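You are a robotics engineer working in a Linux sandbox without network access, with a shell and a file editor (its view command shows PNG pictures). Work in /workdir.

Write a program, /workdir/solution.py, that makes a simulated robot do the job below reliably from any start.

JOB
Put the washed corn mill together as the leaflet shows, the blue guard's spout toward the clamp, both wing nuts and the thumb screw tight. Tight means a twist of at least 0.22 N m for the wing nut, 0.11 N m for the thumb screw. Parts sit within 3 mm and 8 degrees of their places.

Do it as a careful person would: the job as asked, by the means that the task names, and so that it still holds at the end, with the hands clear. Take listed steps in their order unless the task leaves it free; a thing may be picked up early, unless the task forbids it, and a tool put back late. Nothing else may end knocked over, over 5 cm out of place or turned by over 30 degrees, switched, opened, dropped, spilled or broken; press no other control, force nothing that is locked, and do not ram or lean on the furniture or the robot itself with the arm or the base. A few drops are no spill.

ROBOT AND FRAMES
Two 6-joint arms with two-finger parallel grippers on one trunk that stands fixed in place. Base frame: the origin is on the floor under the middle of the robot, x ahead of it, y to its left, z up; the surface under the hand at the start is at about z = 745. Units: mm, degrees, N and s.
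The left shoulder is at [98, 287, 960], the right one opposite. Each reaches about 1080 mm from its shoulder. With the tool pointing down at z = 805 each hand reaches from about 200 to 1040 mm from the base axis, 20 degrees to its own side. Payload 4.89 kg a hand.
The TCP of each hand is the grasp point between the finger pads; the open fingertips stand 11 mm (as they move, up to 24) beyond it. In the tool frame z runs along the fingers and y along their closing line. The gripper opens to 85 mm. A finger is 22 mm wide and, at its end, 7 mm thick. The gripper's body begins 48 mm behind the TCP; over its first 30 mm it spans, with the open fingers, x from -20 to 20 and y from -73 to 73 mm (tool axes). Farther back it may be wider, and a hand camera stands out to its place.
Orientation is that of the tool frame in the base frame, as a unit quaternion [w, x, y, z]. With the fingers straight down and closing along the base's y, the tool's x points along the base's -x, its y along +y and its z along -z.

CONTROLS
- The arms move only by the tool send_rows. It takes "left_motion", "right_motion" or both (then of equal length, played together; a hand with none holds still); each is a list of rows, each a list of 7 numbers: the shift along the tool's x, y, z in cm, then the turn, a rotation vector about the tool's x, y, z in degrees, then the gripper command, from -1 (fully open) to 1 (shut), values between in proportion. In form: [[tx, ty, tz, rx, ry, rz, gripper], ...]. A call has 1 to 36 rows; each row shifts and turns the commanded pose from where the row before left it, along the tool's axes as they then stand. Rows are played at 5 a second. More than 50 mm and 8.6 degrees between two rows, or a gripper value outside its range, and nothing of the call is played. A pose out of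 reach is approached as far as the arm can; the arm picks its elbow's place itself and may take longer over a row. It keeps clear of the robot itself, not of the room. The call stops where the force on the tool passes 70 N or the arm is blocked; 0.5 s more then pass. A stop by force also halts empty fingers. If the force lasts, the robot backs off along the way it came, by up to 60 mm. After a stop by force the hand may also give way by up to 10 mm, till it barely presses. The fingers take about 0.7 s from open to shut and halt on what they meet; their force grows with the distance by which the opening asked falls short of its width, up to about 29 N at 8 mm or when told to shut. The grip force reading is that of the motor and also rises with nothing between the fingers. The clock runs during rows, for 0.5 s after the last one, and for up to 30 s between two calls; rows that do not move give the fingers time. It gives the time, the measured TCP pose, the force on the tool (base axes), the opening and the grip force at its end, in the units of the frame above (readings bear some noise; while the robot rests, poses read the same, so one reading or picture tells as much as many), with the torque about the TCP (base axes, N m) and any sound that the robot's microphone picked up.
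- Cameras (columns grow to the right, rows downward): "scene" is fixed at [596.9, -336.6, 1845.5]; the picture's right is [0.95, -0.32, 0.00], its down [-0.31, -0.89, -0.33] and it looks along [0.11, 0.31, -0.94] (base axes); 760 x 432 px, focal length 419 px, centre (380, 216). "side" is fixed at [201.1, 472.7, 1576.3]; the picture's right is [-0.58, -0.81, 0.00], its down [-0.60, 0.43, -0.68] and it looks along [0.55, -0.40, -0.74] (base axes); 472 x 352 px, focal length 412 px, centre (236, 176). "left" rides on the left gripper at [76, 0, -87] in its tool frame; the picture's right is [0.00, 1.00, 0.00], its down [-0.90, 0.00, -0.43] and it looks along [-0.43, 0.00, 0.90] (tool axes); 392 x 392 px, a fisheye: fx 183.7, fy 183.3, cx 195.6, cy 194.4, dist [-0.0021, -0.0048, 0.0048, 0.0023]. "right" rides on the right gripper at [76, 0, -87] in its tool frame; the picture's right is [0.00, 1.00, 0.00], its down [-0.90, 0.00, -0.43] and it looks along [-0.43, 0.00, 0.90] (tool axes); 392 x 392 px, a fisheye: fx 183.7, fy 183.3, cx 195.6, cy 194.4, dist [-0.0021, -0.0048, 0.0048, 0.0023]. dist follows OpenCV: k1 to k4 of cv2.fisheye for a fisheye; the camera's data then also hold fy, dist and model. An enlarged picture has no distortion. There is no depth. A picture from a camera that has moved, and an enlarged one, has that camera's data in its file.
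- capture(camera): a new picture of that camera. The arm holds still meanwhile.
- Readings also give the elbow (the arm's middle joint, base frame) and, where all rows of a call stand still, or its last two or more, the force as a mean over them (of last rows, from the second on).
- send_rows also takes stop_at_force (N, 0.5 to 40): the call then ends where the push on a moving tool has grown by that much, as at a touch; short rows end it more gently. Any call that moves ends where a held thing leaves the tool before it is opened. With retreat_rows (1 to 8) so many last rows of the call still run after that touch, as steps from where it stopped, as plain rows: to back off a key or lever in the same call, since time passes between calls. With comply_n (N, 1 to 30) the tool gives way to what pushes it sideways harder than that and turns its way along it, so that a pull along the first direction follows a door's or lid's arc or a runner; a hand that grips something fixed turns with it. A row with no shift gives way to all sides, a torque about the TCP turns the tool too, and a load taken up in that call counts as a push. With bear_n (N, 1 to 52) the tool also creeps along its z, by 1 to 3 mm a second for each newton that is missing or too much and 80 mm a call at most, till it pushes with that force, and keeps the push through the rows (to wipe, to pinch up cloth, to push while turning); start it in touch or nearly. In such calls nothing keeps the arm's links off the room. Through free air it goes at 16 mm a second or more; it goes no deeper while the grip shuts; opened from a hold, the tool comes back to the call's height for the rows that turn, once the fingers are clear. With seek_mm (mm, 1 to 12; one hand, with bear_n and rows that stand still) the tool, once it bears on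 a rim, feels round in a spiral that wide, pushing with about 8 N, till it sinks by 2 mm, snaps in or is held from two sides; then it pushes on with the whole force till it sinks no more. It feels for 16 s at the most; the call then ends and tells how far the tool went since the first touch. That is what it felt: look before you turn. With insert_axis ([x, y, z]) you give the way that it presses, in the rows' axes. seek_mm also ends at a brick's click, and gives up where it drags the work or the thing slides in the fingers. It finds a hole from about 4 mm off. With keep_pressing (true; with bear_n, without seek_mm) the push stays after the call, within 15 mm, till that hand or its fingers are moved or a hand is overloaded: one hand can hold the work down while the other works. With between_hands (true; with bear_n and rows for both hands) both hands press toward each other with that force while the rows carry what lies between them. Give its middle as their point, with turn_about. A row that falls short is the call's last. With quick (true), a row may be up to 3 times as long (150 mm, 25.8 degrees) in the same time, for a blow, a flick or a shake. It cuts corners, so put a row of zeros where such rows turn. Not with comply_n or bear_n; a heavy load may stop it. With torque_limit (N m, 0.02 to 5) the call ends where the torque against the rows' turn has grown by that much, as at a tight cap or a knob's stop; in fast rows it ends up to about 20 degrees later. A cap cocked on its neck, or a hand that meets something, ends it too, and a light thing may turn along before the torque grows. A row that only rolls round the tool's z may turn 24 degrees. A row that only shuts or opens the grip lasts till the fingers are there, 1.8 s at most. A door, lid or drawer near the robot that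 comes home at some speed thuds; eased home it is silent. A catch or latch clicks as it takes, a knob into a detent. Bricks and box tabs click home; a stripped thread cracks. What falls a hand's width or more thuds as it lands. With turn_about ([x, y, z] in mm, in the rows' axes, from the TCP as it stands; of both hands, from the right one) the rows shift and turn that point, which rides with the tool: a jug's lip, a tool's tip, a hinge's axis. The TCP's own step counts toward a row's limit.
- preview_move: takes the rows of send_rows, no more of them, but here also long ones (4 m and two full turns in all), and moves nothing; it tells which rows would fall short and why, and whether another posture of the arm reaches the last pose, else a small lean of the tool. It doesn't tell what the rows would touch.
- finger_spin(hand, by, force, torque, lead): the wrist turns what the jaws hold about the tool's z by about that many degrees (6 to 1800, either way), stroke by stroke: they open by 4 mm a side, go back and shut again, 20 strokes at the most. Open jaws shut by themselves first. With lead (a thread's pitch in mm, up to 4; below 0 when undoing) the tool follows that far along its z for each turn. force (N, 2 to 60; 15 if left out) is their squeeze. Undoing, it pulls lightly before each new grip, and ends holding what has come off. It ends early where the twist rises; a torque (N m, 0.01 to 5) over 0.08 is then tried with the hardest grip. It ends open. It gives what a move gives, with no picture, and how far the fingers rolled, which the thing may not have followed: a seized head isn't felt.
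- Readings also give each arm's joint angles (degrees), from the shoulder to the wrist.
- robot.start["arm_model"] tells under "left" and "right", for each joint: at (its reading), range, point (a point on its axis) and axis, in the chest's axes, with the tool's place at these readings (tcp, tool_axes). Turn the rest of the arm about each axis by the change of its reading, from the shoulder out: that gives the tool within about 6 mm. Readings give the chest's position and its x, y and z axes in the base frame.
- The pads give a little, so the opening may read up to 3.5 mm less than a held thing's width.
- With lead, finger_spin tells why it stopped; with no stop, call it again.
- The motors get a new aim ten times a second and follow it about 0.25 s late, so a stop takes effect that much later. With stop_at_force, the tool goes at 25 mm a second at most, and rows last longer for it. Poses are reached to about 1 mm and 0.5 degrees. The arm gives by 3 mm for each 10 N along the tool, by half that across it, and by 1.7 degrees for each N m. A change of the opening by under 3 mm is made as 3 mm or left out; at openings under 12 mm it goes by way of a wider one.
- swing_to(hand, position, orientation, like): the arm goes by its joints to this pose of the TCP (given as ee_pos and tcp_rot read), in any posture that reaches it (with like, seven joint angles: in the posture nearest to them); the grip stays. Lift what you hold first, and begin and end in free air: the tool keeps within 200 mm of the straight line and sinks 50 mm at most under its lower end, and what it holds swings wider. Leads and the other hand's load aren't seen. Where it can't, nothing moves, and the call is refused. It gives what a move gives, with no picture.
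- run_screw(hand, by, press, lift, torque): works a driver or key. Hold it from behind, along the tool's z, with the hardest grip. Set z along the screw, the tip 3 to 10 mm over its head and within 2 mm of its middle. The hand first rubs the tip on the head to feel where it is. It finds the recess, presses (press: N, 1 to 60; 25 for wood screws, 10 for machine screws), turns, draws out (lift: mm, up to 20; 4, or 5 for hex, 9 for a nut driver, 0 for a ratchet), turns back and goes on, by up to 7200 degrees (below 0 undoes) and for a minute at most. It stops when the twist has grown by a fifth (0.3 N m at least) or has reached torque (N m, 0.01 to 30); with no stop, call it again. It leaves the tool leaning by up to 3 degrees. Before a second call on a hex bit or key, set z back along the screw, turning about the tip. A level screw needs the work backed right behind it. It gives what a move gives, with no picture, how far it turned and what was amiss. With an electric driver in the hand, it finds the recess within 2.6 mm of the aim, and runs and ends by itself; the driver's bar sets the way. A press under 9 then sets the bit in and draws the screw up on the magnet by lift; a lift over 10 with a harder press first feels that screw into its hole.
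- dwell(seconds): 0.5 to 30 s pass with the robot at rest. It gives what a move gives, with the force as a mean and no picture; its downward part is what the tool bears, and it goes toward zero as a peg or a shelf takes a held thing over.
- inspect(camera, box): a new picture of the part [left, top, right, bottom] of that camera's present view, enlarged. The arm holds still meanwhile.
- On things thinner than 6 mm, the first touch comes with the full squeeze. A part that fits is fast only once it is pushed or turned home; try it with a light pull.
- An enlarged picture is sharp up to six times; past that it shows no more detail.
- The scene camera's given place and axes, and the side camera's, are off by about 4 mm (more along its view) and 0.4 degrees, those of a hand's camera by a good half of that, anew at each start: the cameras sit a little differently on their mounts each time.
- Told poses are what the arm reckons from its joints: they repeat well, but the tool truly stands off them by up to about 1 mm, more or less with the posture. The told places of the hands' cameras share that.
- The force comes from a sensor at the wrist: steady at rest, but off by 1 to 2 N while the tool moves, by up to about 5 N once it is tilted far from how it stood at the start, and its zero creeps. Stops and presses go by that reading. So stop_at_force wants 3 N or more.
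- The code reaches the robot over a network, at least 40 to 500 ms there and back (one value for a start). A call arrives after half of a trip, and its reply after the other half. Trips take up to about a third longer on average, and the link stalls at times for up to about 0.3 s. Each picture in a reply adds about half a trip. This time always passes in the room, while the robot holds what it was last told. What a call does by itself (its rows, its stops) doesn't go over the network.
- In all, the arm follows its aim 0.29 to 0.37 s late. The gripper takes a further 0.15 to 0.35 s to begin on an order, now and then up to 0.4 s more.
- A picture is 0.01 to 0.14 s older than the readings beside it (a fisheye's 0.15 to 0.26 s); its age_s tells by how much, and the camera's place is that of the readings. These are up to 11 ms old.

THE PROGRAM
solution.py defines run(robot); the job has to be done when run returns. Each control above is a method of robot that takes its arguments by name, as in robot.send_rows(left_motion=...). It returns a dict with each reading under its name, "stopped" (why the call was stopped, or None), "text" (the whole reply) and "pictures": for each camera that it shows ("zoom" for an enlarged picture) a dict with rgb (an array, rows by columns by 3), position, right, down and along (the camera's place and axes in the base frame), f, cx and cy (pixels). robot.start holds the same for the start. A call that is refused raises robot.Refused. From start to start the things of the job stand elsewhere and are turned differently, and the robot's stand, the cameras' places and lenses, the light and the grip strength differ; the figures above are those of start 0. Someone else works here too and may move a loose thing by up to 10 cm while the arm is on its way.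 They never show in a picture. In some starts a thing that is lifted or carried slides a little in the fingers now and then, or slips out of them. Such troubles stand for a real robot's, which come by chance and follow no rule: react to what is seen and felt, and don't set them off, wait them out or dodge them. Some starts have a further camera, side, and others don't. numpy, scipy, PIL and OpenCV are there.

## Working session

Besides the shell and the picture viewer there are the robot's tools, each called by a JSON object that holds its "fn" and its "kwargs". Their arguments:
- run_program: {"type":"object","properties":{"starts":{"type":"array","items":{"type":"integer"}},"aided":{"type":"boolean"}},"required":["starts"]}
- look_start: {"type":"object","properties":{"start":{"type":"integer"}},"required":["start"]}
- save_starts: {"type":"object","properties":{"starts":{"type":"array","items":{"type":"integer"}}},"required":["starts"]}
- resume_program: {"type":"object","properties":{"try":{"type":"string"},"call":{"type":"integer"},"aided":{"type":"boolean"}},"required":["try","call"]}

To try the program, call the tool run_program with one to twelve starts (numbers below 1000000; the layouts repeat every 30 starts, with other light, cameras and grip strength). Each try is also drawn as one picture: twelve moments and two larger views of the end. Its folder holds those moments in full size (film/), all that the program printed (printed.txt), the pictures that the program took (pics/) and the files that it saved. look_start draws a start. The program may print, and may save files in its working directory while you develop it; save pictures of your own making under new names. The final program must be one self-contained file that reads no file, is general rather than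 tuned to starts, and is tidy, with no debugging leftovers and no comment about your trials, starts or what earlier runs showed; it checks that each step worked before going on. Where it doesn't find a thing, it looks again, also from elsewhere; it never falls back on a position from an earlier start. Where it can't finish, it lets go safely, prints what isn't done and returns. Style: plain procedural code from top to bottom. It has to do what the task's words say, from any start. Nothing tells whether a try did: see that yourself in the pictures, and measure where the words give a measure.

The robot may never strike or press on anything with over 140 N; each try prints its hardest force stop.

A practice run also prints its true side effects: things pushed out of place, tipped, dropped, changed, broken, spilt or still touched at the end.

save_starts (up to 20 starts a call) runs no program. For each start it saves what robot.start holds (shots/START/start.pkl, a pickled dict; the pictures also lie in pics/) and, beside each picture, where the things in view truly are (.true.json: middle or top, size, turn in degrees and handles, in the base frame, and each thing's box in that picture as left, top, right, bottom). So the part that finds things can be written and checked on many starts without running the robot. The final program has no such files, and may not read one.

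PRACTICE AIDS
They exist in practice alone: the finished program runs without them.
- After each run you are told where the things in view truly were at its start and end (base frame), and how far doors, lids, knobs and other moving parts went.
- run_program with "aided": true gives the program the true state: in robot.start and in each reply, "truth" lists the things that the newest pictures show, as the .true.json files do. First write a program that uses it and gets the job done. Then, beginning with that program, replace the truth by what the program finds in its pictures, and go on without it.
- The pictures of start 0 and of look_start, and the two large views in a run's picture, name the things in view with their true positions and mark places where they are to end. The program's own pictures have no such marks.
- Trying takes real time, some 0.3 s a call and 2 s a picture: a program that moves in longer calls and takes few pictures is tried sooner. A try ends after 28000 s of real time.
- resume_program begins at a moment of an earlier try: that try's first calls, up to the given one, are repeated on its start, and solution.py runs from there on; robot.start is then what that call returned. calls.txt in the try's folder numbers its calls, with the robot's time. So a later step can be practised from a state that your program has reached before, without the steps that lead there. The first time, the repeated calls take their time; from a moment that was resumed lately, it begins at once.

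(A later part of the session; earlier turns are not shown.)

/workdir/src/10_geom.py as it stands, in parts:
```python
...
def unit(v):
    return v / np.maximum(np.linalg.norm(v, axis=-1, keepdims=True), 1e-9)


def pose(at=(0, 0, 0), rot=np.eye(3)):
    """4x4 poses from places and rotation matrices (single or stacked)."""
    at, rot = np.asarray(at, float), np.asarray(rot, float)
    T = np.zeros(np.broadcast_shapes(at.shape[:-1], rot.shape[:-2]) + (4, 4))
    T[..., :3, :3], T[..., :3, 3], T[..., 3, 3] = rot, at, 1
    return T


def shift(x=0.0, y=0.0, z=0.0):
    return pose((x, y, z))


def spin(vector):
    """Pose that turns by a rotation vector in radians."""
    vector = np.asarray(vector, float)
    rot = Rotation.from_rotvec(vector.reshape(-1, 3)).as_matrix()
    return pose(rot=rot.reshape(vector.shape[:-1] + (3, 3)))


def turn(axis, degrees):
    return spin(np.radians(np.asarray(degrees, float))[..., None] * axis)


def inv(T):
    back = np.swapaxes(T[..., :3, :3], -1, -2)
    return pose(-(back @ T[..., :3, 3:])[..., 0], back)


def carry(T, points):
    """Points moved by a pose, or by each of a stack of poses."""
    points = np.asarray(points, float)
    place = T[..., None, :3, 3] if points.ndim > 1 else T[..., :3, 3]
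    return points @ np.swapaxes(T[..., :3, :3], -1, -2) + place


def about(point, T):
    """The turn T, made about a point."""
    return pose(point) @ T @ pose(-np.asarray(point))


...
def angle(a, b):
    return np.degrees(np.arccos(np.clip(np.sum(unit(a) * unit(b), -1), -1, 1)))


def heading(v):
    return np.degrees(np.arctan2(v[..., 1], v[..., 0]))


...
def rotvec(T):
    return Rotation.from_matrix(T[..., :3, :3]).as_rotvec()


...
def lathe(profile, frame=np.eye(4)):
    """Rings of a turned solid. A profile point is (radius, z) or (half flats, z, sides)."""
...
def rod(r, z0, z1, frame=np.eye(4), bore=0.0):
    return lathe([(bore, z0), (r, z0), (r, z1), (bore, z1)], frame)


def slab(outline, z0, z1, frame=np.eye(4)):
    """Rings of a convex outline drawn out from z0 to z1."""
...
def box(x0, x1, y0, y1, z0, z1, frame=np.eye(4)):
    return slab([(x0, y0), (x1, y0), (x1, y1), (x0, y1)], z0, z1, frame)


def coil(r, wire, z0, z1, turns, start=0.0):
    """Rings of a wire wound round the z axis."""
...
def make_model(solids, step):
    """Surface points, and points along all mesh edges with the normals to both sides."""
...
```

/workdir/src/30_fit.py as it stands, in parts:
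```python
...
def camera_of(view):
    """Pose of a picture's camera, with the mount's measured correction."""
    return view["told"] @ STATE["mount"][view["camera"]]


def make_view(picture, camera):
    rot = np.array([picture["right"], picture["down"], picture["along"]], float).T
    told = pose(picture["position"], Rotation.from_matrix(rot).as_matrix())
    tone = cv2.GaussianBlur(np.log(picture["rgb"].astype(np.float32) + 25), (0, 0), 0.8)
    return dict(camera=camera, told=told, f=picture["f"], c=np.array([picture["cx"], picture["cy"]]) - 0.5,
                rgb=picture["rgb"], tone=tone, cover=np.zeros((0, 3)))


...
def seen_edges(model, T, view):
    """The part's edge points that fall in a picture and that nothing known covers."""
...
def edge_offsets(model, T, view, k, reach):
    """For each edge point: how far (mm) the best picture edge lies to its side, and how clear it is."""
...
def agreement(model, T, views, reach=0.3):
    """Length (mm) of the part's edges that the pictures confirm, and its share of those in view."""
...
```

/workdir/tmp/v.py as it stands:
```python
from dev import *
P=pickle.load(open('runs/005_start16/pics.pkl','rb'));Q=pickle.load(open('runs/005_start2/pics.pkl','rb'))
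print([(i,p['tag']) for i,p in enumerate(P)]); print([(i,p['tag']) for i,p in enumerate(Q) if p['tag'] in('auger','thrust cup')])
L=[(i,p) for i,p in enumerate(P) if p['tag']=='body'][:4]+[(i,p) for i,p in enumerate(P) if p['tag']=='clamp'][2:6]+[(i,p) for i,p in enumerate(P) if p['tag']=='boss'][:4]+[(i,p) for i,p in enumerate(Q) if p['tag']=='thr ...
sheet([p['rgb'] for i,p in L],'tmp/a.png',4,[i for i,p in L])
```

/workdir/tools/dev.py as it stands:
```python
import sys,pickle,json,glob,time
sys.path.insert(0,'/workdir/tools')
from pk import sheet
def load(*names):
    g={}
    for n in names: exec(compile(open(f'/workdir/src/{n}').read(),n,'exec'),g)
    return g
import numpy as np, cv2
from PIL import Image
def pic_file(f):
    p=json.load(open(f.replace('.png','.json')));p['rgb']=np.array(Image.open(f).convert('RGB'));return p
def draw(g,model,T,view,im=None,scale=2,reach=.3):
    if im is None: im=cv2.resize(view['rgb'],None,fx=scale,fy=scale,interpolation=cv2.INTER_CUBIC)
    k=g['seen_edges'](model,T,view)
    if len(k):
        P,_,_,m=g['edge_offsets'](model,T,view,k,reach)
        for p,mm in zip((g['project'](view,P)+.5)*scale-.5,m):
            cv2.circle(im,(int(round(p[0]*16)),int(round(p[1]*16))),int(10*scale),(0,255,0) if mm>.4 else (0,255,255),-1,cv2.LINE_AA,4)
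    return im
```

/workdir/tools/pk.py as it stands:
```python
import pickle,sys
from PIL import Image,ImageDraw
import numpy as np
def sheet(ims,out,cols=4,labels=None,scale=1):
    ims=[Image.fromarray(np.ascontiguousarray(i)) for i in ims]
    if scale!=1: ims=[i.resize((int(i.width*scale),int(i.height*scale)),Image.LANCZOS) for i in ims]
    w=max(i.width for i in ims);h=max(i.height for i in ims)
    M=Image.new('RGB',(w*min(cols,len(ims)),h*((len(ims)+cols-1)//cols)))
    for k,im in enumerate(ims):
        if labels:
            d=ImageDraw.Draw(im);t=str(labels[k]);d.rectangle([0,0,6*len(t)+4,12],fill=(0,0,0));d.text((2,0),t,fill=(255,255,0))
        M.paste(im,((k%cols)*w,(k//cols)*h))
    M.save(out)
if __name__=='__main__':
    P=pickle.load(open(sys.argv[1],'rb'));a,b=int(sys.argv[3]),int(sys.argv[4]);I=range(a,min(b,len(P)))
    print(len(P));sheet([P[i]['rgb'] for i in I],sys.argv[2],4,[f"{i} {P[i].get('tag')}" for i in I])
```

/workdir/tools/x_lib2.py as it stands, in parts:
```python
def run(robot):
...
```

View /workdir/tmp/a.png

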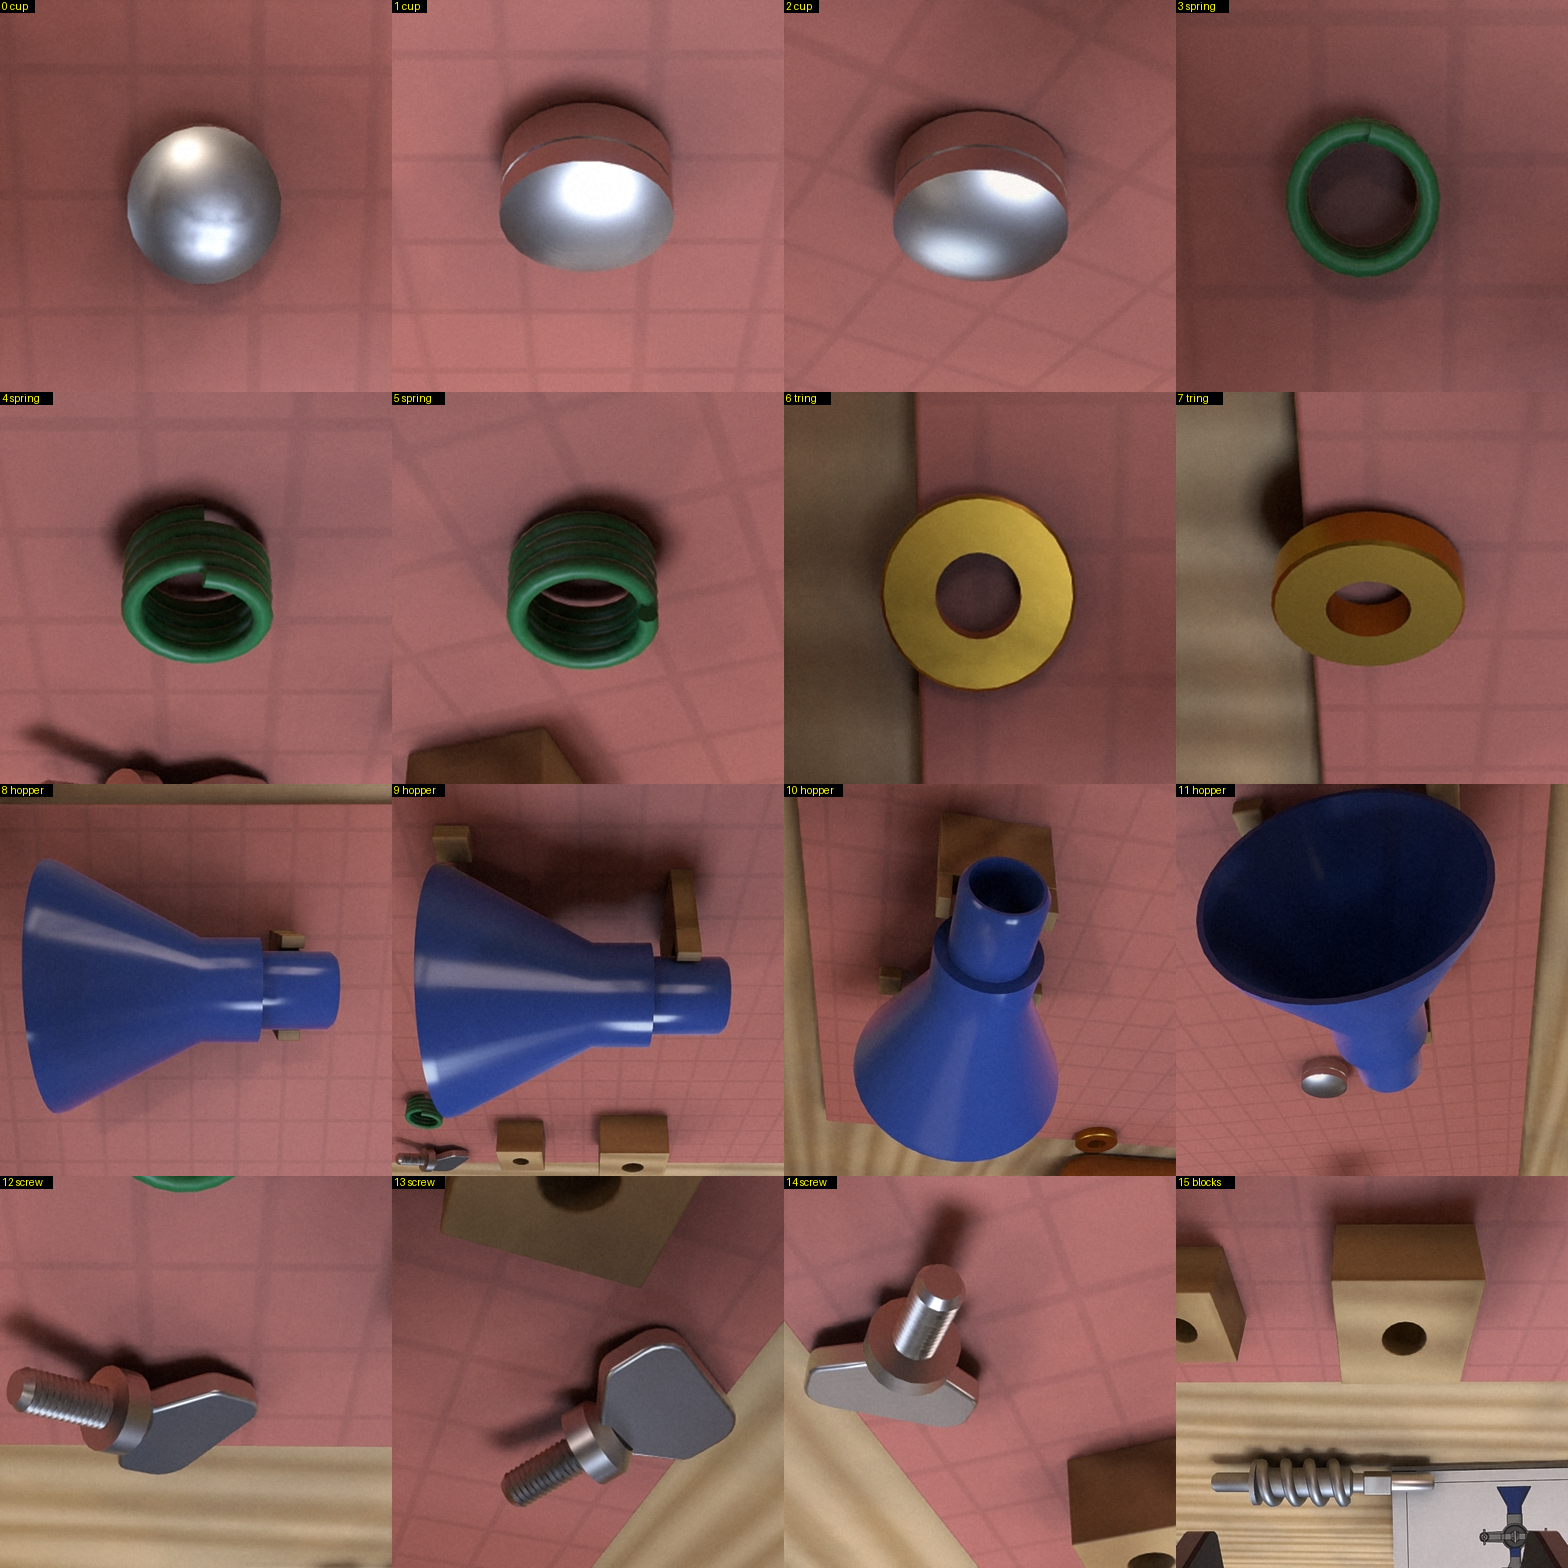

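```bash
cd /workdir; echo $PYTHONPATH; cat > py <<'EOF'
#!/bin/bash
OMP_NUM_THREADS=1 OPENBLAS_NUM_THREADS=1 PYTHONPATH=$PYTHONPATH:/workdir/tools exec python3 "$@"
EOF
chmod +x py; rm tmp/a.png; ./py tmp/v.py | cut -c1-900
```

```text
[(0, 'body'), (1, 'boss'), (2, 'stud'), (3, 'clamp'), (4, 'body'), (5, 'boss'), (6, 'stud'), (7, 'clamp'), (8, 'body'), (9, 'boss'), (10, 'stud'), (11, 'clamp'), (12, 'body'), (13, 'boss'), (14, 'stud'), (15, 'clamp'), (16, 'body'), (17, 'boss'), (18, 'stud'), (19, 'clamp'), (20, 'body'), (21, 'boss'), (22, 'stud'), (23, 'clamp'), (24, 'body'), (25, 'boss'), (26, 'stud'), (27, 'clamp'), (28, 'body'), (29, 'boss'), (30, 'stud'), (31, 'clamp'), (32, 'body'), (33, 'boss'), (34, 'stud'), (35, 'clamp'), (36, 'auger'), (37, 'auger'), (38, 'auger'), (39, 'auger'), (40, 'auger'), (41, 'auger'), (42, 'thrust cup'), (43, 'thrust cup'), (44, 'thrust cup'), (45, 'thrust cup'), (46, 'thrust cup'), (47, 'thrust cup')]
[(32, 'auger'), (33, 'auger'), (34, 'auger'), (35, 'auger'), (36, 'auger'), (37, 'auger'), (38, 'thrust cup'), (39, 'thrust cup'), (40, 'thrust cup'), (41, 'thrust cup')]
```

View /workdir/tmp/a.png

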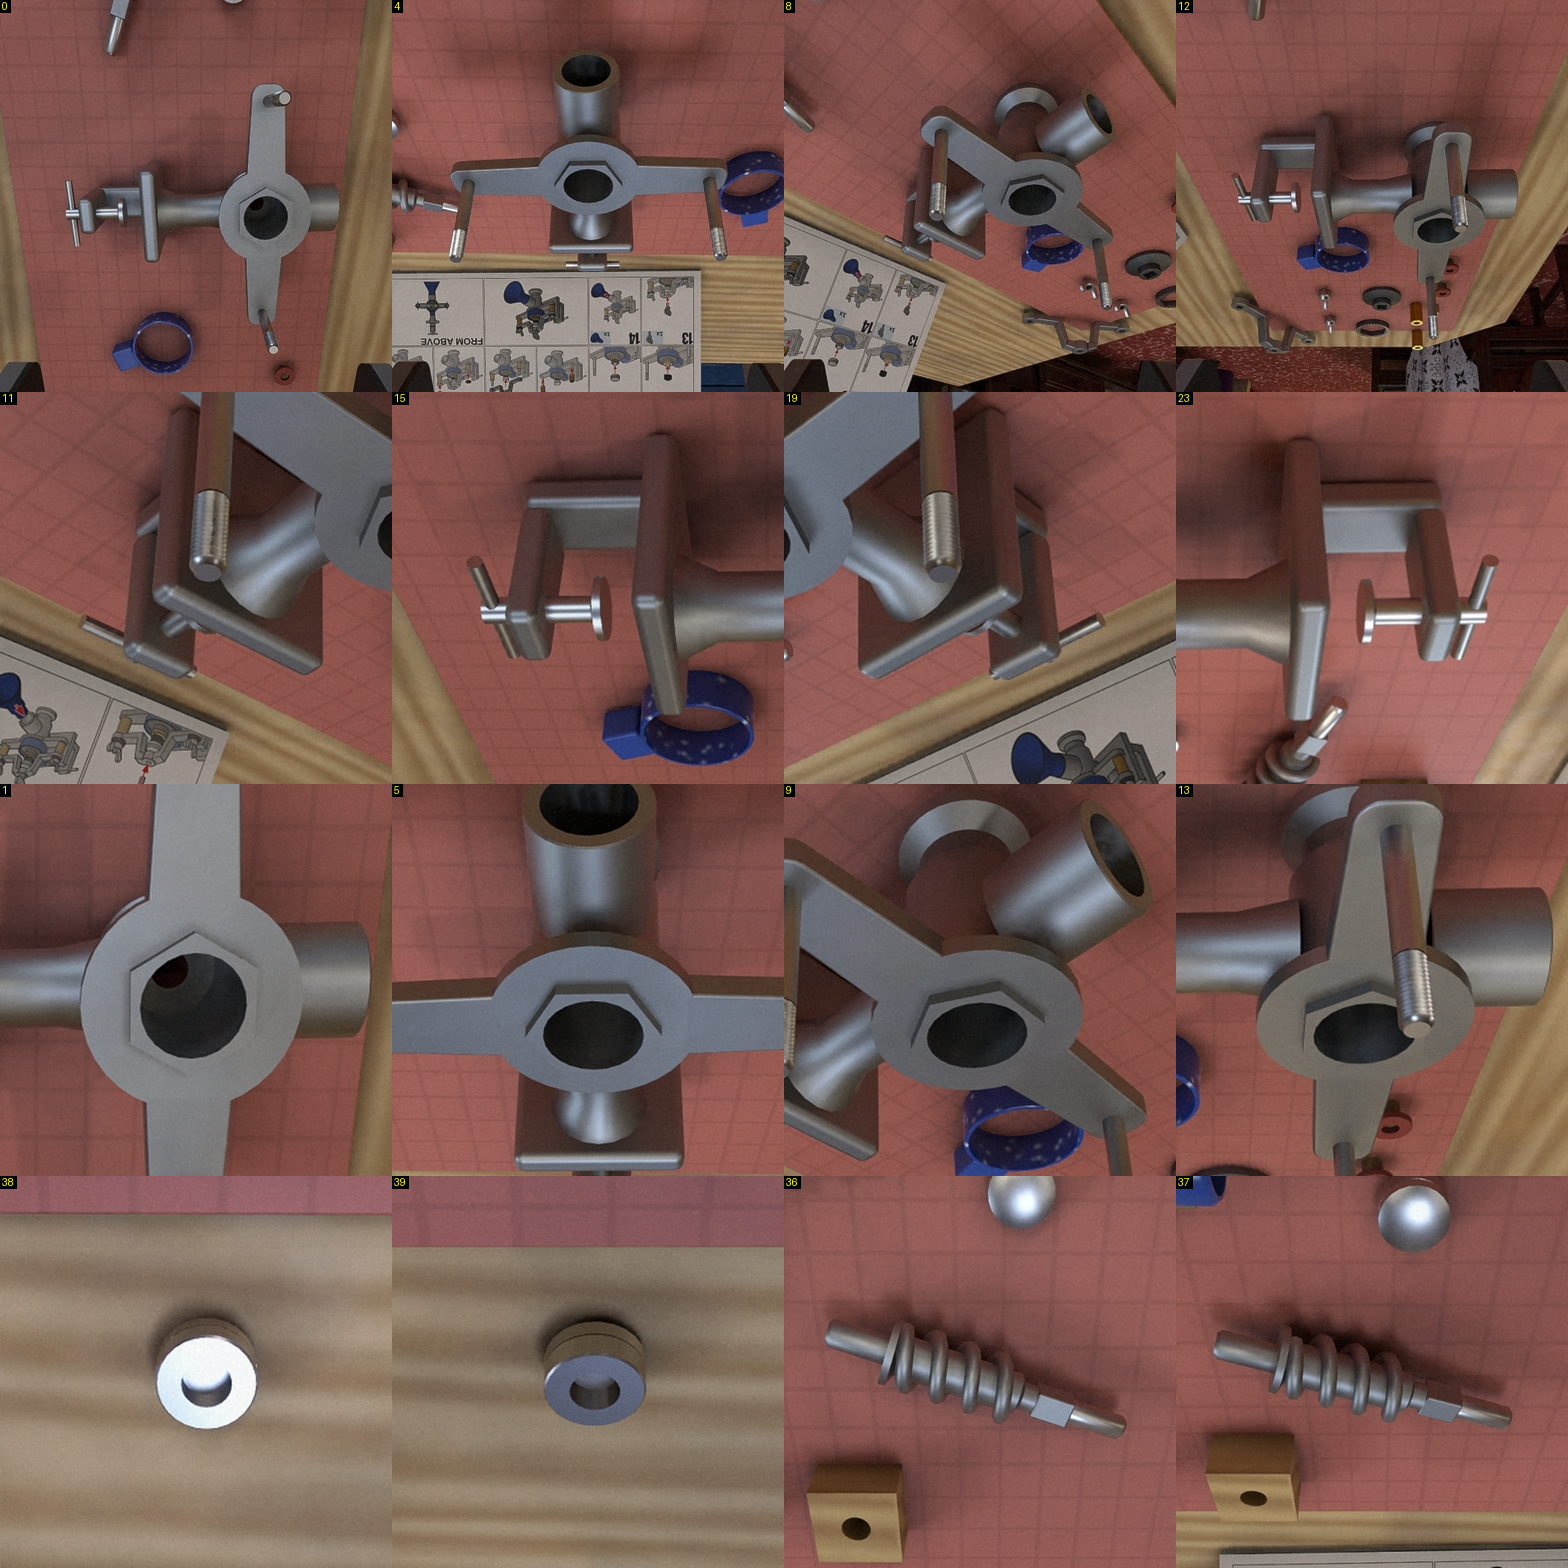

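```bash
cd /workdir; cat > tools/shapefit.py <<'EOF'
from dev import *
g=load('10_geom.py','30_fit.py'); globals().update({k:v for k,v in g.items() if not k.startswith('__')})
STATE=g['STATE']={'mount':{}}
def ends(solids):
    E=[]
    for v in solids:
        up,on=np.roll(v,-1,0),np.roll(v,-1,1)
        E+=[np.stack([v,e],-2).reshape(-1,2,3) for e in (on,up)]
    return np.concatenate(E)
def tie(E,model):
    from scipy.spatial import cKDTree
    d=E[:,1]-E[:,0];L=np.linalg.norm(d,axis=1);u=unit(d)
    K=np.zeros(len(model['at']),int);F=np.zeros(len(K))
    tr=cKDTree(u); 
    for i,(p,t) in enumerate(zip(model['at'],model['along'])):
        c=np.array(tr.query_ball_point(t,1e-7)); s=np.sum((p-E[c,0])*u[c],1)
        e=np.linalg.norm(p-E[c,0]-u[c]*np.clip(s,0,L[c])[:,None],axis=1);j=np.argmin(e);K[i]=c[j];F[i]=s[j]/L[c[j]]
    return K,F
def views_of(run,sel):
    P=pickle.load(open(f'/workdir/runs/{run}/pics.pkl','rb'));V=[]
    for i,p in enumerate(P):
        if sel(i,p):
            cam=(run.split('_')[1],p['hand']);STATE['mount'].setdefault(cam,np.eye(4));V.append(make_view(p,cam))
    return V
def views_files(run,idx,hand='left'):
    cam=(run.split('_')[1],hand);STATE['mount'].setdefault(cam,np.eye(4))
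    return [make_view(pic_file(f'/workdir/runs/{run}/pics/{i:03d}_zoom.png'),cam) for i in idx]
def bundle(fn,par,free,inst,step,reaches,cams=False,wob=0.5,fixtilt=False):
    "inst: list of [T, views]; each view also gets its own small shift (posture error)"
    names=list(free)
    for reach in reaches:
        sol=fn(**par);m=make_model(sol,step);E=ends(sol);K,F=tie(E,m)
        at=lambda E:E[K,0]*(1-F[:,None])+E[K,1]*F[:,None]
        D=[(at(ends(fn(**{**par,n:par[n]+.01})))-at(E))/.01 for n in names]
        C=sorted({v['camera'] for _,vs in inst for v in vs}) if cams else []
        VS=[v for _,vs in inst for v in vs]
        N=len(names)+6*len(inst)+6*len(C);NV=N+3*len(VS);Js=[];G=[];W=[];iv=0
        for i,(T,vs) in enumerate(inst):
            for v in vs:
                k=seen_edges(m,T,v);iv+=1
                if not len(k):continue
                P,side,off,mer=edge_offsets(m,T,v,k,reach);J=np.zeros((len(k),NV))
                for j,d in enumerate(D):J[:,j]=np.sum((d[k]@T[:3,:3].T)*side,1)
                o=len(names)+6*i;J[:,o:o+3]=side;J[:,o+3:o+6]=np.cross(P-T[:3,3],side)/50
                if fixtilt:J[:,o+3:o+5]=0
                Cm=camera_of(v)
                if cams:
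                    o=len(names)+6*len(inst)+6*C.index(v['camera']);s=side@Cm[:3,:3];p=carry(inv(Cm),P)
                    J[:,o:o+3]=-s;J[:,o+3:o+6]=-np.cross(p,s)/500
                J[:,N+3*iv-3:N+3*iv]=-side
                Js.append(J);G.append(off);W.append(mer**.5)
        J=np.concatenate(Js);G=np.concatenate(G);W=np.concatenate(W);w=W
        pr=np.r_[np.full(len(names),.3),np.full(N-len(names),.05),np.full(NV-N,10/wob**2)]
        cur=np.r_[np.zeros(N),np.concatenate([v.setdefault('wob',np.zeros(3)) for v in VS])]
        for _ in range(4):
            x=np.linalg.solve(J.T@(J*w[:,None])+np.diag(pr),J.T@(w*G)-pr*cur);w=W/(1+((G-J@x)/(.5*reach))**2)
        for j,n in enumerate(names):par[n]=par[n]+x[j]
        for i,I in enumerate(inst):
            o=len(names)+6*i;I[0]=pose(x[o:o+3])@about(I[0][:3,3],spin(x[o+3:o+6]/50))@I[0]
        for i,c in enumerate(C):
            o=len(names)+6*len(inst)+6*i;STATE['mount'][c]=STATE['mount'][c]@pose(x[o:o+3])@spin(x[o+3:o+6]/500)
        for i,v in enumerate(VS):
            d=x[N+3*i:N+3*i+3];v['wob']=v['wob']+d;v['told']=pose(d)@v['told']
    m=make_model(fn(**par),step)
    print(fn.__name__,{k:round(float(v),2) for k,v in par.items()})
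    for T,vs in inst: print('  at',np.round(T[:3,3],1),'yaw %.1f tilt %.2f'%(heading(T[:3,0]),angle(T[:3,2],Z)),'agree %.0f %.2f'%agreement(m,T,vs),'wob',np.round(np.max([np.abs(v['wob']) for v in vs],0),2))
    for c in C: print('  ',c,np.round(STATE['mount'][c][:3,3],2),np.round(np.degrees(rotvec(STATE['mount'][c])),2))
    return m
AX=turn(Y,90)  # z -> x
def body(top=76,th=6,fr=33,hx=19,hh=4,bore=16,sy=78,sr=4,st=144,aw=14,ae=10,al=89,so=18,si=13,sz=42,sx=56,br=20,fo=24,fz=6,p0=-84,p1=-74,pw=35,pz=86,nr=13,nz=44,j0=-133,j1=-121,jw=14,jz=62,jb=12,tx=-149,tz=44,tl=30,px=-99):
    s=[lathe([(0,0),(fo,0),(fo,fz),(br,fz+4),(br,top-th),(fr,top-th),(fr,top),(hx,top,6),(hx,top+hh,6),(bore,top+hh),(bore,20),(0,20)]),
       rod(so,18,sx,shift(z=sz)@AX,si), lathe([(0,-18),(nr,-18),(nr,p1+18),(nr+5,p1),(0,p1)],shift(z=nz)@AX),
       box(p0,p1,-pw,pw,0,pz),box(j0,p0,-jw,jw,0,jb),box(j0,j1,-jw,jw,jb,jz),
       lathe([(0,-156),(4,-156),(4,px-3),(11,px-3),(11,px),(0,px)],shift(z=tz)@AX),rod(2.5,-tl,tl,shift(tx,0,tz)@turn(X,90))]
    for a in (0,180):
        s+=[slab([(-aw,29),(aw,29),(ae,al-5),(ae-4,al),(4-ae,al),(-ae,al-5)],top-th,top,turn(Z,a)),lathe([(0,top),(sr,top),(sr,st-1),(sr-1,st),(0,st)],turn(Z,a)@shift(y=sy))]
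    return s
def defaults(fn):
    import inspect;return {k:float(p.default) for k,p in inspect.signature(fn).parameters.items()}
EOF
cat > tmp/v.py <<'EOF'
from shapefit import *
V=views_of('005_start16',lambda i,p:p['tag']=='body')
def tri(obs):
    A=np.zeros((3,3));b=np.zeros(3)
    for v,px in obs:
        C=camera_of(v);d=C[:3,:3]@unit(np.r_[(np.array(px)-v['c'])/v['f'],1]);M=np.eye(3)-np.outer(d,d);A+=M;b+=M@C[:3,3]
    return np.linalg.solve(A,b)
B=inv(pose([795,-13,754])@turn(Z,-178))
for n,o in dict(stud=[(0,(284,99)),(1,(64,254)),(2,(153,212)),(3,(285,222))],stud2=[(0,(273,349)),(1,(328,255)),(2,(323,305))],bore=[(0,(266,218)),(1,(196,187)),(2,(249,201)),(3,(263,229))],sock=[(1,(194,70)),(2,(313,116))],plate=[(0,(146,176)),(3,(142,196))],tbar=[(0,(72,214)),(3,(68,201))]).items():
    print(n,np.round(carry(B,tri([(V[i],p) for i,p in o])),1))
EOF
./py tmp/v.py
```

```text
stud [ 49.4  78.7 139.3]
stud2 [ 47.7 -77.6 141.1]
bore [48.6  0.6 87.9]
sock [ 1.055e+02 -1.000e-01  5.370e+01]
plate [-37.6  32.5  79.1]
tbar [-101.9    2.5   56.5]
```

```bash
cd /workdir; cat > tmp/v.py <<'EOF'
from shapefit import *
inst=[]
for run,c,y in (('005_start16',[795,-13],-178),('005_start2',[864,-167],177),('005_start5',[757,-101],57)):
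    inst.append([pose(c+[754])@turn(Z,y)@shift(49),views_of(run,lambda i,p:p['tag'] in('body','boss','stud','clamp'))])
par=defaults(body);par.update(top=84,sz=54,nz=56,tz=56,st=142,sx=57,p0=-92,p1=-82,pz=82,tx=-151,j0=-143,j1=-132,jz=70,px=-110)
m=bundle(body,par,par,inst,1.5,(3,3,2,2,1.5,1.5,1,1),cams=True,fixtilt=True)
m=bundle(body,par,par,inst,1.0,(.7,.7,.5,.5,.4,.3),cams=True,fixtilt=True)
pickle.dump((par,[I[0] for I in inst],STATE['mount']),open('tmp/body.pkl','wb'))
T,V=inst[0]
sheet([draw(g,m,T,V[i],reach=.5) for i in (0,9,15,13)],'tmp/a.png',2)
EOF
time ./py tmp/v.py
```

```text
body {'top': 85.78, 'th': 8.3, 'fr': 34.19, 'hx': 19.09, 'hh': 4.24, 'bore': 15.93, 'sy': 78.56, 'sr': 3.93, 'st': 145.53, 'aw': 13.9, 'ae': 11.04, 'al': 89.17, 'so': 18.99, 'si': 13.82, 'sz': 55.58, 'sx': 58.21, 'br': 15.83, 'fo': 24.2, 'fz': 6.2, 'p0': -91.84, 'p1': -81.86, 'pw': 34.18, 'pz': 81.28, 'nr': 13.15, 'nz': 55.92, 'j0': -141.93, 'j1': -132.43, 'jw': 13.17, 'jz': 69.19, 'jb': 11.79, 'tx': -150.87, 'tz': 55.24, 'tl': 26.26, 'px': -108.94}
  at [746.5 -14.7 752.7] yaw -178.7 tilt 0.00 agree 33364 0.56 wob [0.67 0.55 0.5 ]
  at [ 815.9 -164.   753.5] yaw 176.5 tilt 0.00 agree 30195 0.59 wob [0.55 0.56 0.63]
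  at [782.9 -61.1 753.4] yaw 57.5 tilt 0.00 agree 35421 0.52 wob [0.59 0.42 0.31]
   ('start16', 'left') [0.36 1.36 0.24] [0.24 0.05 0.07]
   ('start16', 'right') [ 1.79  1.64 -1.9 ] [ 0.1  -0.22 -0.06]
   ('start2', 'left') [-0.21  3.09 -4.18] [0.26 0.1  0.06]
   ('start2', 'right') [0.21 4.09 1.99] [ 0.4  -0.23  0.15]
   ('start5', 'left') [-2.16  2.47 -5.36] [ 0.08  0.21 -0.2 ]
   ('start5', 'right') [-2.37  1.83 -2.13] [ 0.09  0.26 -0.19]
body {'top': 86.27, 'th': 8.46, 'fr': 34.29, 'hx': 19.14, 'hh': 4.21, 'bore': 15.98, 'sy': 78.72, 'sr': 3.95, 'st': 146.04, 'aw': 13.9, 'ae': 11.04, 'al': 89.29, 'so': 19.04, 'si': 13.85, 'sz': 55.96, 'sx': 58.3, 'br': 15.57, 'fo': 24.18, 'fz': 6.4, 'p0': -92.04, 'p1': -82.28, 'pw': 34.25, 'pz': 81.74, 'nr': 13.13, 'nz': 56.18, 'j0': -142.04, 'j1': -132.66, 'jw': 13.29, 'jz': 69.63, 'jb': 11.87, 'tx': -150.98, 'tz': 55.67, 'tl': 26.29, 'px': -108.98}
  at [746.5 -14.8 752.2] yaw -178.5 tilt 0.00 agree 32578 0.55 wob [0.56 0.45 0.45]
  at [ 815.7 -164.3  753. ] yaw 176.8 tilt 0.00 agree 29643 0.58 wob [0.43 0.43 0.46]
  at [782.9 -61.1 753.2] yaw 57.6 tilt 0.00 agree 34826 0.52 wob [0.44 0.36 0.28]
   ('start16', 'left') [-0.36  0.98 -0.34] [ 0.17  0.18 -0.03]
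   ('start16', 'right') [ 1.15  1.41 -2.36] [ 0.06 -0.1  -0.14]
   ('start2', 'left') [-1.5   2.31 -5.02] [ 0.12  0.34 -0.12]
   ('start2', 'right') [-1.07  3.44  1.41] [ 0.27  0.02 -0.02]
   ('start5', 'left') [-2.42  2.77 -5.93] [ 0.08  0.24 -0.22]
   ('start5', 'right') [-2.56  1.97 -2.88] [ 0.07  0.29 -0.21]
real	1m49.426s
user	1m38.493s
sys	0m9.927s
```

View /workdir/tmp/a.png

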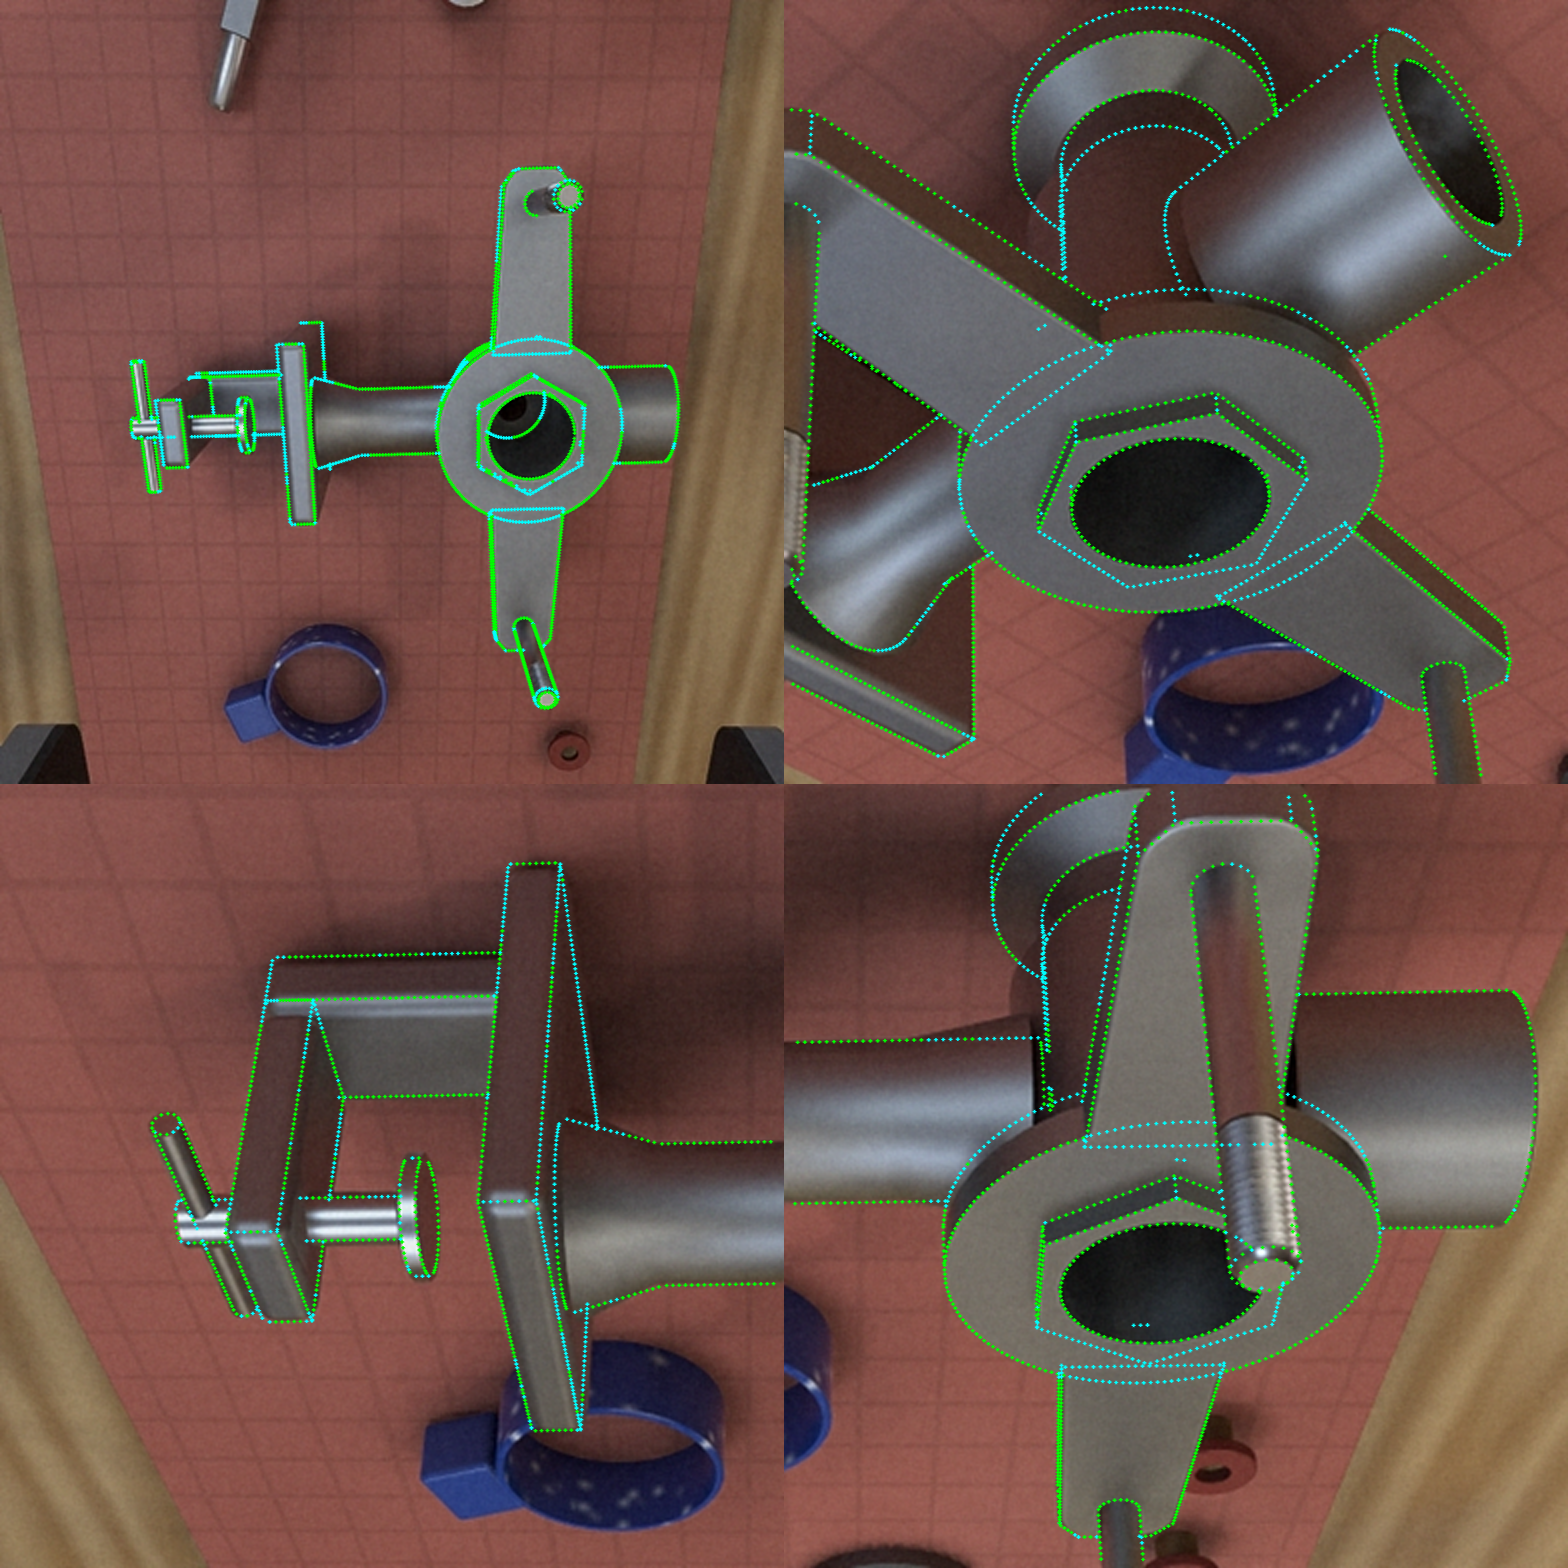

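```bash
cd /workdir; cat >> tools/shapefit.py <<'EOF'
def body(top=85,th=8,fr=34,hx=19,hh=4,bore=15.85,sy=78,sr=3.9,st=144,aw=13.8,ae=11,al=88.6,so=18.9,si=13.7,sz=55,sx=58,br=21,bn=15.5,bz=22,fo=24,fz=5.7,p0=-91,p1=-81.5,pw=34,pz=80.5,nr=13,j0=-141,j1=-131.3,jw=13,jz=68.5,jb=11,tx=-149.6,tl=26,px=-108):
    a0=np.arccos(aw/fr)
    half=[(fr*np.cos(a),fr*np.sin(a)) for a in np.linspace(-a0,a0,18)]+[(ae,al-5),(ae-1.5,al-1.5),(ae-5,al),(5-ae,al),(1.5-ae,al-1.5),(-ae,al-5)]
    s=[lathe([(0,0),(fo,0),(fo,fz),(bn,fz+4),(bn,bz),(br,bz+5),(br,top-th),(0,top-th)]),slab(half+[(-x,-y) for x,y in half],top-th,top),
       lathe([(bore,top-30),(hx,top-1),(hx,top,6),(hx,top+hh,6),(bore,top+hh)]),
       rod(so,20,sx,shift(z=sz)@AX,si), lathe([(0,-20),(nr,-20),(nr,p1+18),(nr+5,p1),(0,p1)],shift(z=sz)@AX),
       box(p0,p1,-pw,pw,0,pz),box(j0,p0,-jw,jw,0,jb),box(j0,j1,-jw,jw,jb,jz),
       lathe([(0,-154),(4,-154),(4,px-3),(11,px-3),(11,px),(0,px)],shift(z=sz)@AX),rod(2.5,-tl,tl,shift(tx,0,sz)@turn(X,90))]
    return s+[lathe([(0,top),(sr,top),(sr,st-1),(sr-1,st),(0,st)],shift(y=y)) for y in(-sy,sy)]
def hub(r=26,z0=1,z1=5,c=13,cz=11,b=12.5,h=19,sq=6.5): return [lathe([(sq,z0,4),(r,z0),(r,z1),(c,cz),(b,cz),(b,h),(sq,h,4)])]
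def ring(r=26,h=8.5,hx=19.5): return [lathe([(hx,0,6),(r,0),(r,h),(hx,h,6)])]
def guard(r=31,ri=28.5,h=22,x0=30,x1=52,w=12,z0=0,z1=20): return [rod(r,0,h,bore=ri),box(-x1,-x0,-w,w,z0,z1)]
def tring(r=14,ri=6,h=6): return [rod(r,0,h,bore=ri)]
def sleeve(r=9,ri=4.5,h=30): return [rod(r,0,h,bore=ri)]
def washer(r=11,ri=4.5,h=4): return [rod(r,0,h,bore=ri)]
def spring(r=11,ri=8,h=13,z0=1): return [lathe([(ri,z0+1),(ri+1,z0),(r-1,z0),(r,z0+1),(r,h-1),(r-1,h),(ri+1,h),(ri,h-1)])]
def cup(r=12.5,ri=6,d=7,h=11,t=13): return [lathe([(0,d),(ri,d),(ri,0),(r,0),(r,h),(r*.6,h+.64*(t-h)),(0,t)])]
XZ=turn(X,90) # x,y -> x,z
def nut(r=9,ri=4.2,h=10,w=2,x0=7.5,z0=3,x1=14,z1=5,x2=19.5,z2=16,x3=18,z3=21,x4=13,z4=21,z5=10):
    return [rod(r,0,h,bore=ri)]+[slab([(x0,z0),(x1,z1),(x2,z2),(x3,z3),(x4,z4),(x0,z5)],-w,w,turn(Z,a)@XZ) for a in(0,180)]
def yoke(er=11.5,ei=4.5,eh=9,w=8,t=7,y0=38,y1=33,z1=38,y2=20,z2=48,cr=12.5,ci=4,c0=39,c1=51,y3=28,z3=35,y4=17,z4=41,y5=31):
    s=[rod(cr,c0,c1,bore=ci)]
    for a in(90,-90):
        F=turn(Z,a)
        s+=[rod(er,0,eh,F@shift(78),ei),slab([(y5,0),(69,0),(69,t),(y0,t)],-w,w,F@XZ),slab([(y5,0),(y0,t),(y1,z1),(y3,z3)],-w,w,F@XZ),slab([(y3,z3),(y1,z1),(y2,z2),(y4,z4)],-w,w,F@XZ),slab([(y4,z4),(y2,z2),(10,z2),(10,z4)],-w,w,F@XZ)]
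    return s
def screw(sr=3.9,sl=21,cr=8,ch=27,w=2.5,x0=6,x1=16,z1=40,x2=13,z2=50,x3=8,z3=52):
    o=[(x0,ch),(x1,z1),(x2,z2),(x3,z3)]
    return [lathe([(0,0),(sr-1,0),(sr,1),(sr,sl),(cr,sl),(cr,ch),(0,ch)]),slab(o+[(-x,z) for x,z in o[::-1]],-w,w,XZ)]
def hopper(r0=12.9,ri=10.5,l0=26,r1=17,l1=45,R=41.5,L=96,Ri=39):
    return [lathe([(ri,0),(r0-1,0),(r0,2),(r0,l0),(r1,l0),(r1,l1),(R,L),(Ri,L),(r1-3,l1)])]
def auger(pr=6,pl=25,dr=14.5,dz=28,core=9,cz=86,nr=6,sq=6,s0=93,s1=109,tr=5.5,L=134,hr=11.3,wire=3.4,h0=30,h1=84,turns=3.7,st=0):
    return [lathe([(0,0),(pr-1.5,0),(pr,2),(pr,pl),(dr,pl),(dr,dz),(core,dz),(core,cz),(nr,cz+1),(nr,s0),(sq,s0,4),(sq,s1,4),(tr,s1),(tr,L-2),(tr-1.5,L),(0,L)]),coil(hr,wire,h0,h1,turns,st)]
def tri(obs):
    A=np.zeros((3,3));b=np.zeros(3)
    for v,px in obs:
        C=camera_of(v);d=C[:3,:3]@unit(np.r_[(np.array(px)-v['c'])/v['f'],1]);M=np.eye(3)-np.outer(d,d);A+=M;b+=M@C[:3,3]
    return np.linalg.solve(A,b)
EOF
cat > tmp/v.py <<'EOF'
from shapefit import *
R='004_start0'
pk=lambda *I:views_of(R,lambda i,p:i in I)
inst=[[pose([804,-9,754])@turn(Z,-15)@shift(48),pk(19,20,21,22,23,24,25)]]
for run,c,y in (('005_start16',[795,-13],-178),('005_start2',[864,-167],177),('005_start5',[757,-101],57)):
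    inst.append([pose(c+[754])@turn(Z,y)@shift(48),views_of(run,lambda i,p:p['tag'] in('body','boss'))])
par=defaults(body)
m=bundle(body,par,[],inst,1.5,(3,2,1.5,1),cams=True,fixtilt=True)
m=bundle(body,par,[k for k in par if k not in('sy','st','fr')],inst,1.0,(.7,.5,.4,.3),cams=True,fixtilt=True,wob=.3)
pickle.dump(STATE['mount'],open('tmp/mount.pkl','wb'))
EOF
time ./py tmp/v.py | tail -13
```

```text
body {'top': 85.16, 'th': 8.34, 'fr': 34.0, 'hx': 18.95, 'hh': 4.15, 'bore': 15.8, 'sy': 78.0, 'sr': 3.86, 'st': 144.0, 'aw': 13.71, 'ae': 10.9, 'al': 88.3, 'so': 18.83, 'si': 13.7, 'sz': 55.15, 'sx': 57.79, 'br': 21.8, 'bn': 15.64, 'bz': 22.73, 'fo': 24.01, 'fz': 6.09, 'p0': -91.18, 'p1': -81.48, 'pw': 33.97, 'pz': 80.57, 'nr': 13.04, 'j0': -140.79, 'j1': -131.6, 'jw': 13.13, 'jz': 68.31, 'jb': 11.46, 'tx': -149.44, 'tl': 26.02, 'px': -107.87}
  at [849.3 -20.6 763.5] yaw -15.1 tilt 0.00 agree 1412 0.09 wob [0.01 0.01 0.01]
  at [746.8 -14.7 753.3] yaw -178.7 tilt 0.00 agree 21534 0.58 wob [0.28 0.2  0.23]
  at [ 816.2 -164.3  754. ] yaw 176.8 tilt 0.00 agree 20051 0.62 wob [0.21 0.15 0.17]
  at [782.6 -61.5 754. ] yaw 57.6 tilt 0.00 agree 23106 0.58 wob [0.17 0.17 0.15]
   ('start0', 'left') [-4.34 15.03 -3.38] [1.02 0.34 0.69]
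   ('start0', 'right') [ 3.99  8.53 -4.14] [ 0.08 -0.42 -0.2 ]
   ('start16', 'left') [0.41 0.2  2.39] [ 0.1   0.05 -0.06]
   ('start16', 'right') [1.48 0.89 0.69] [ 0.07 -0.2   0.05]
   ('start2', 'left') [-0.93 -0.07 -2.21] [-0.19  0.26 -0.25]
   ('start2', 'right') [-1.02  2.77  4.34] [0.27 0.01 0.  ]
   ('start5', 'left') [-2.85  2.53 -2.43] [ 0.16  0.28 -0.2 ]
   ('start5', 'right') [-2.5   1.09  0.13] [ 0.04  0.28 -0.22]
real	0m38.397s
user	0m34.649s
sys	0m3.254s
```

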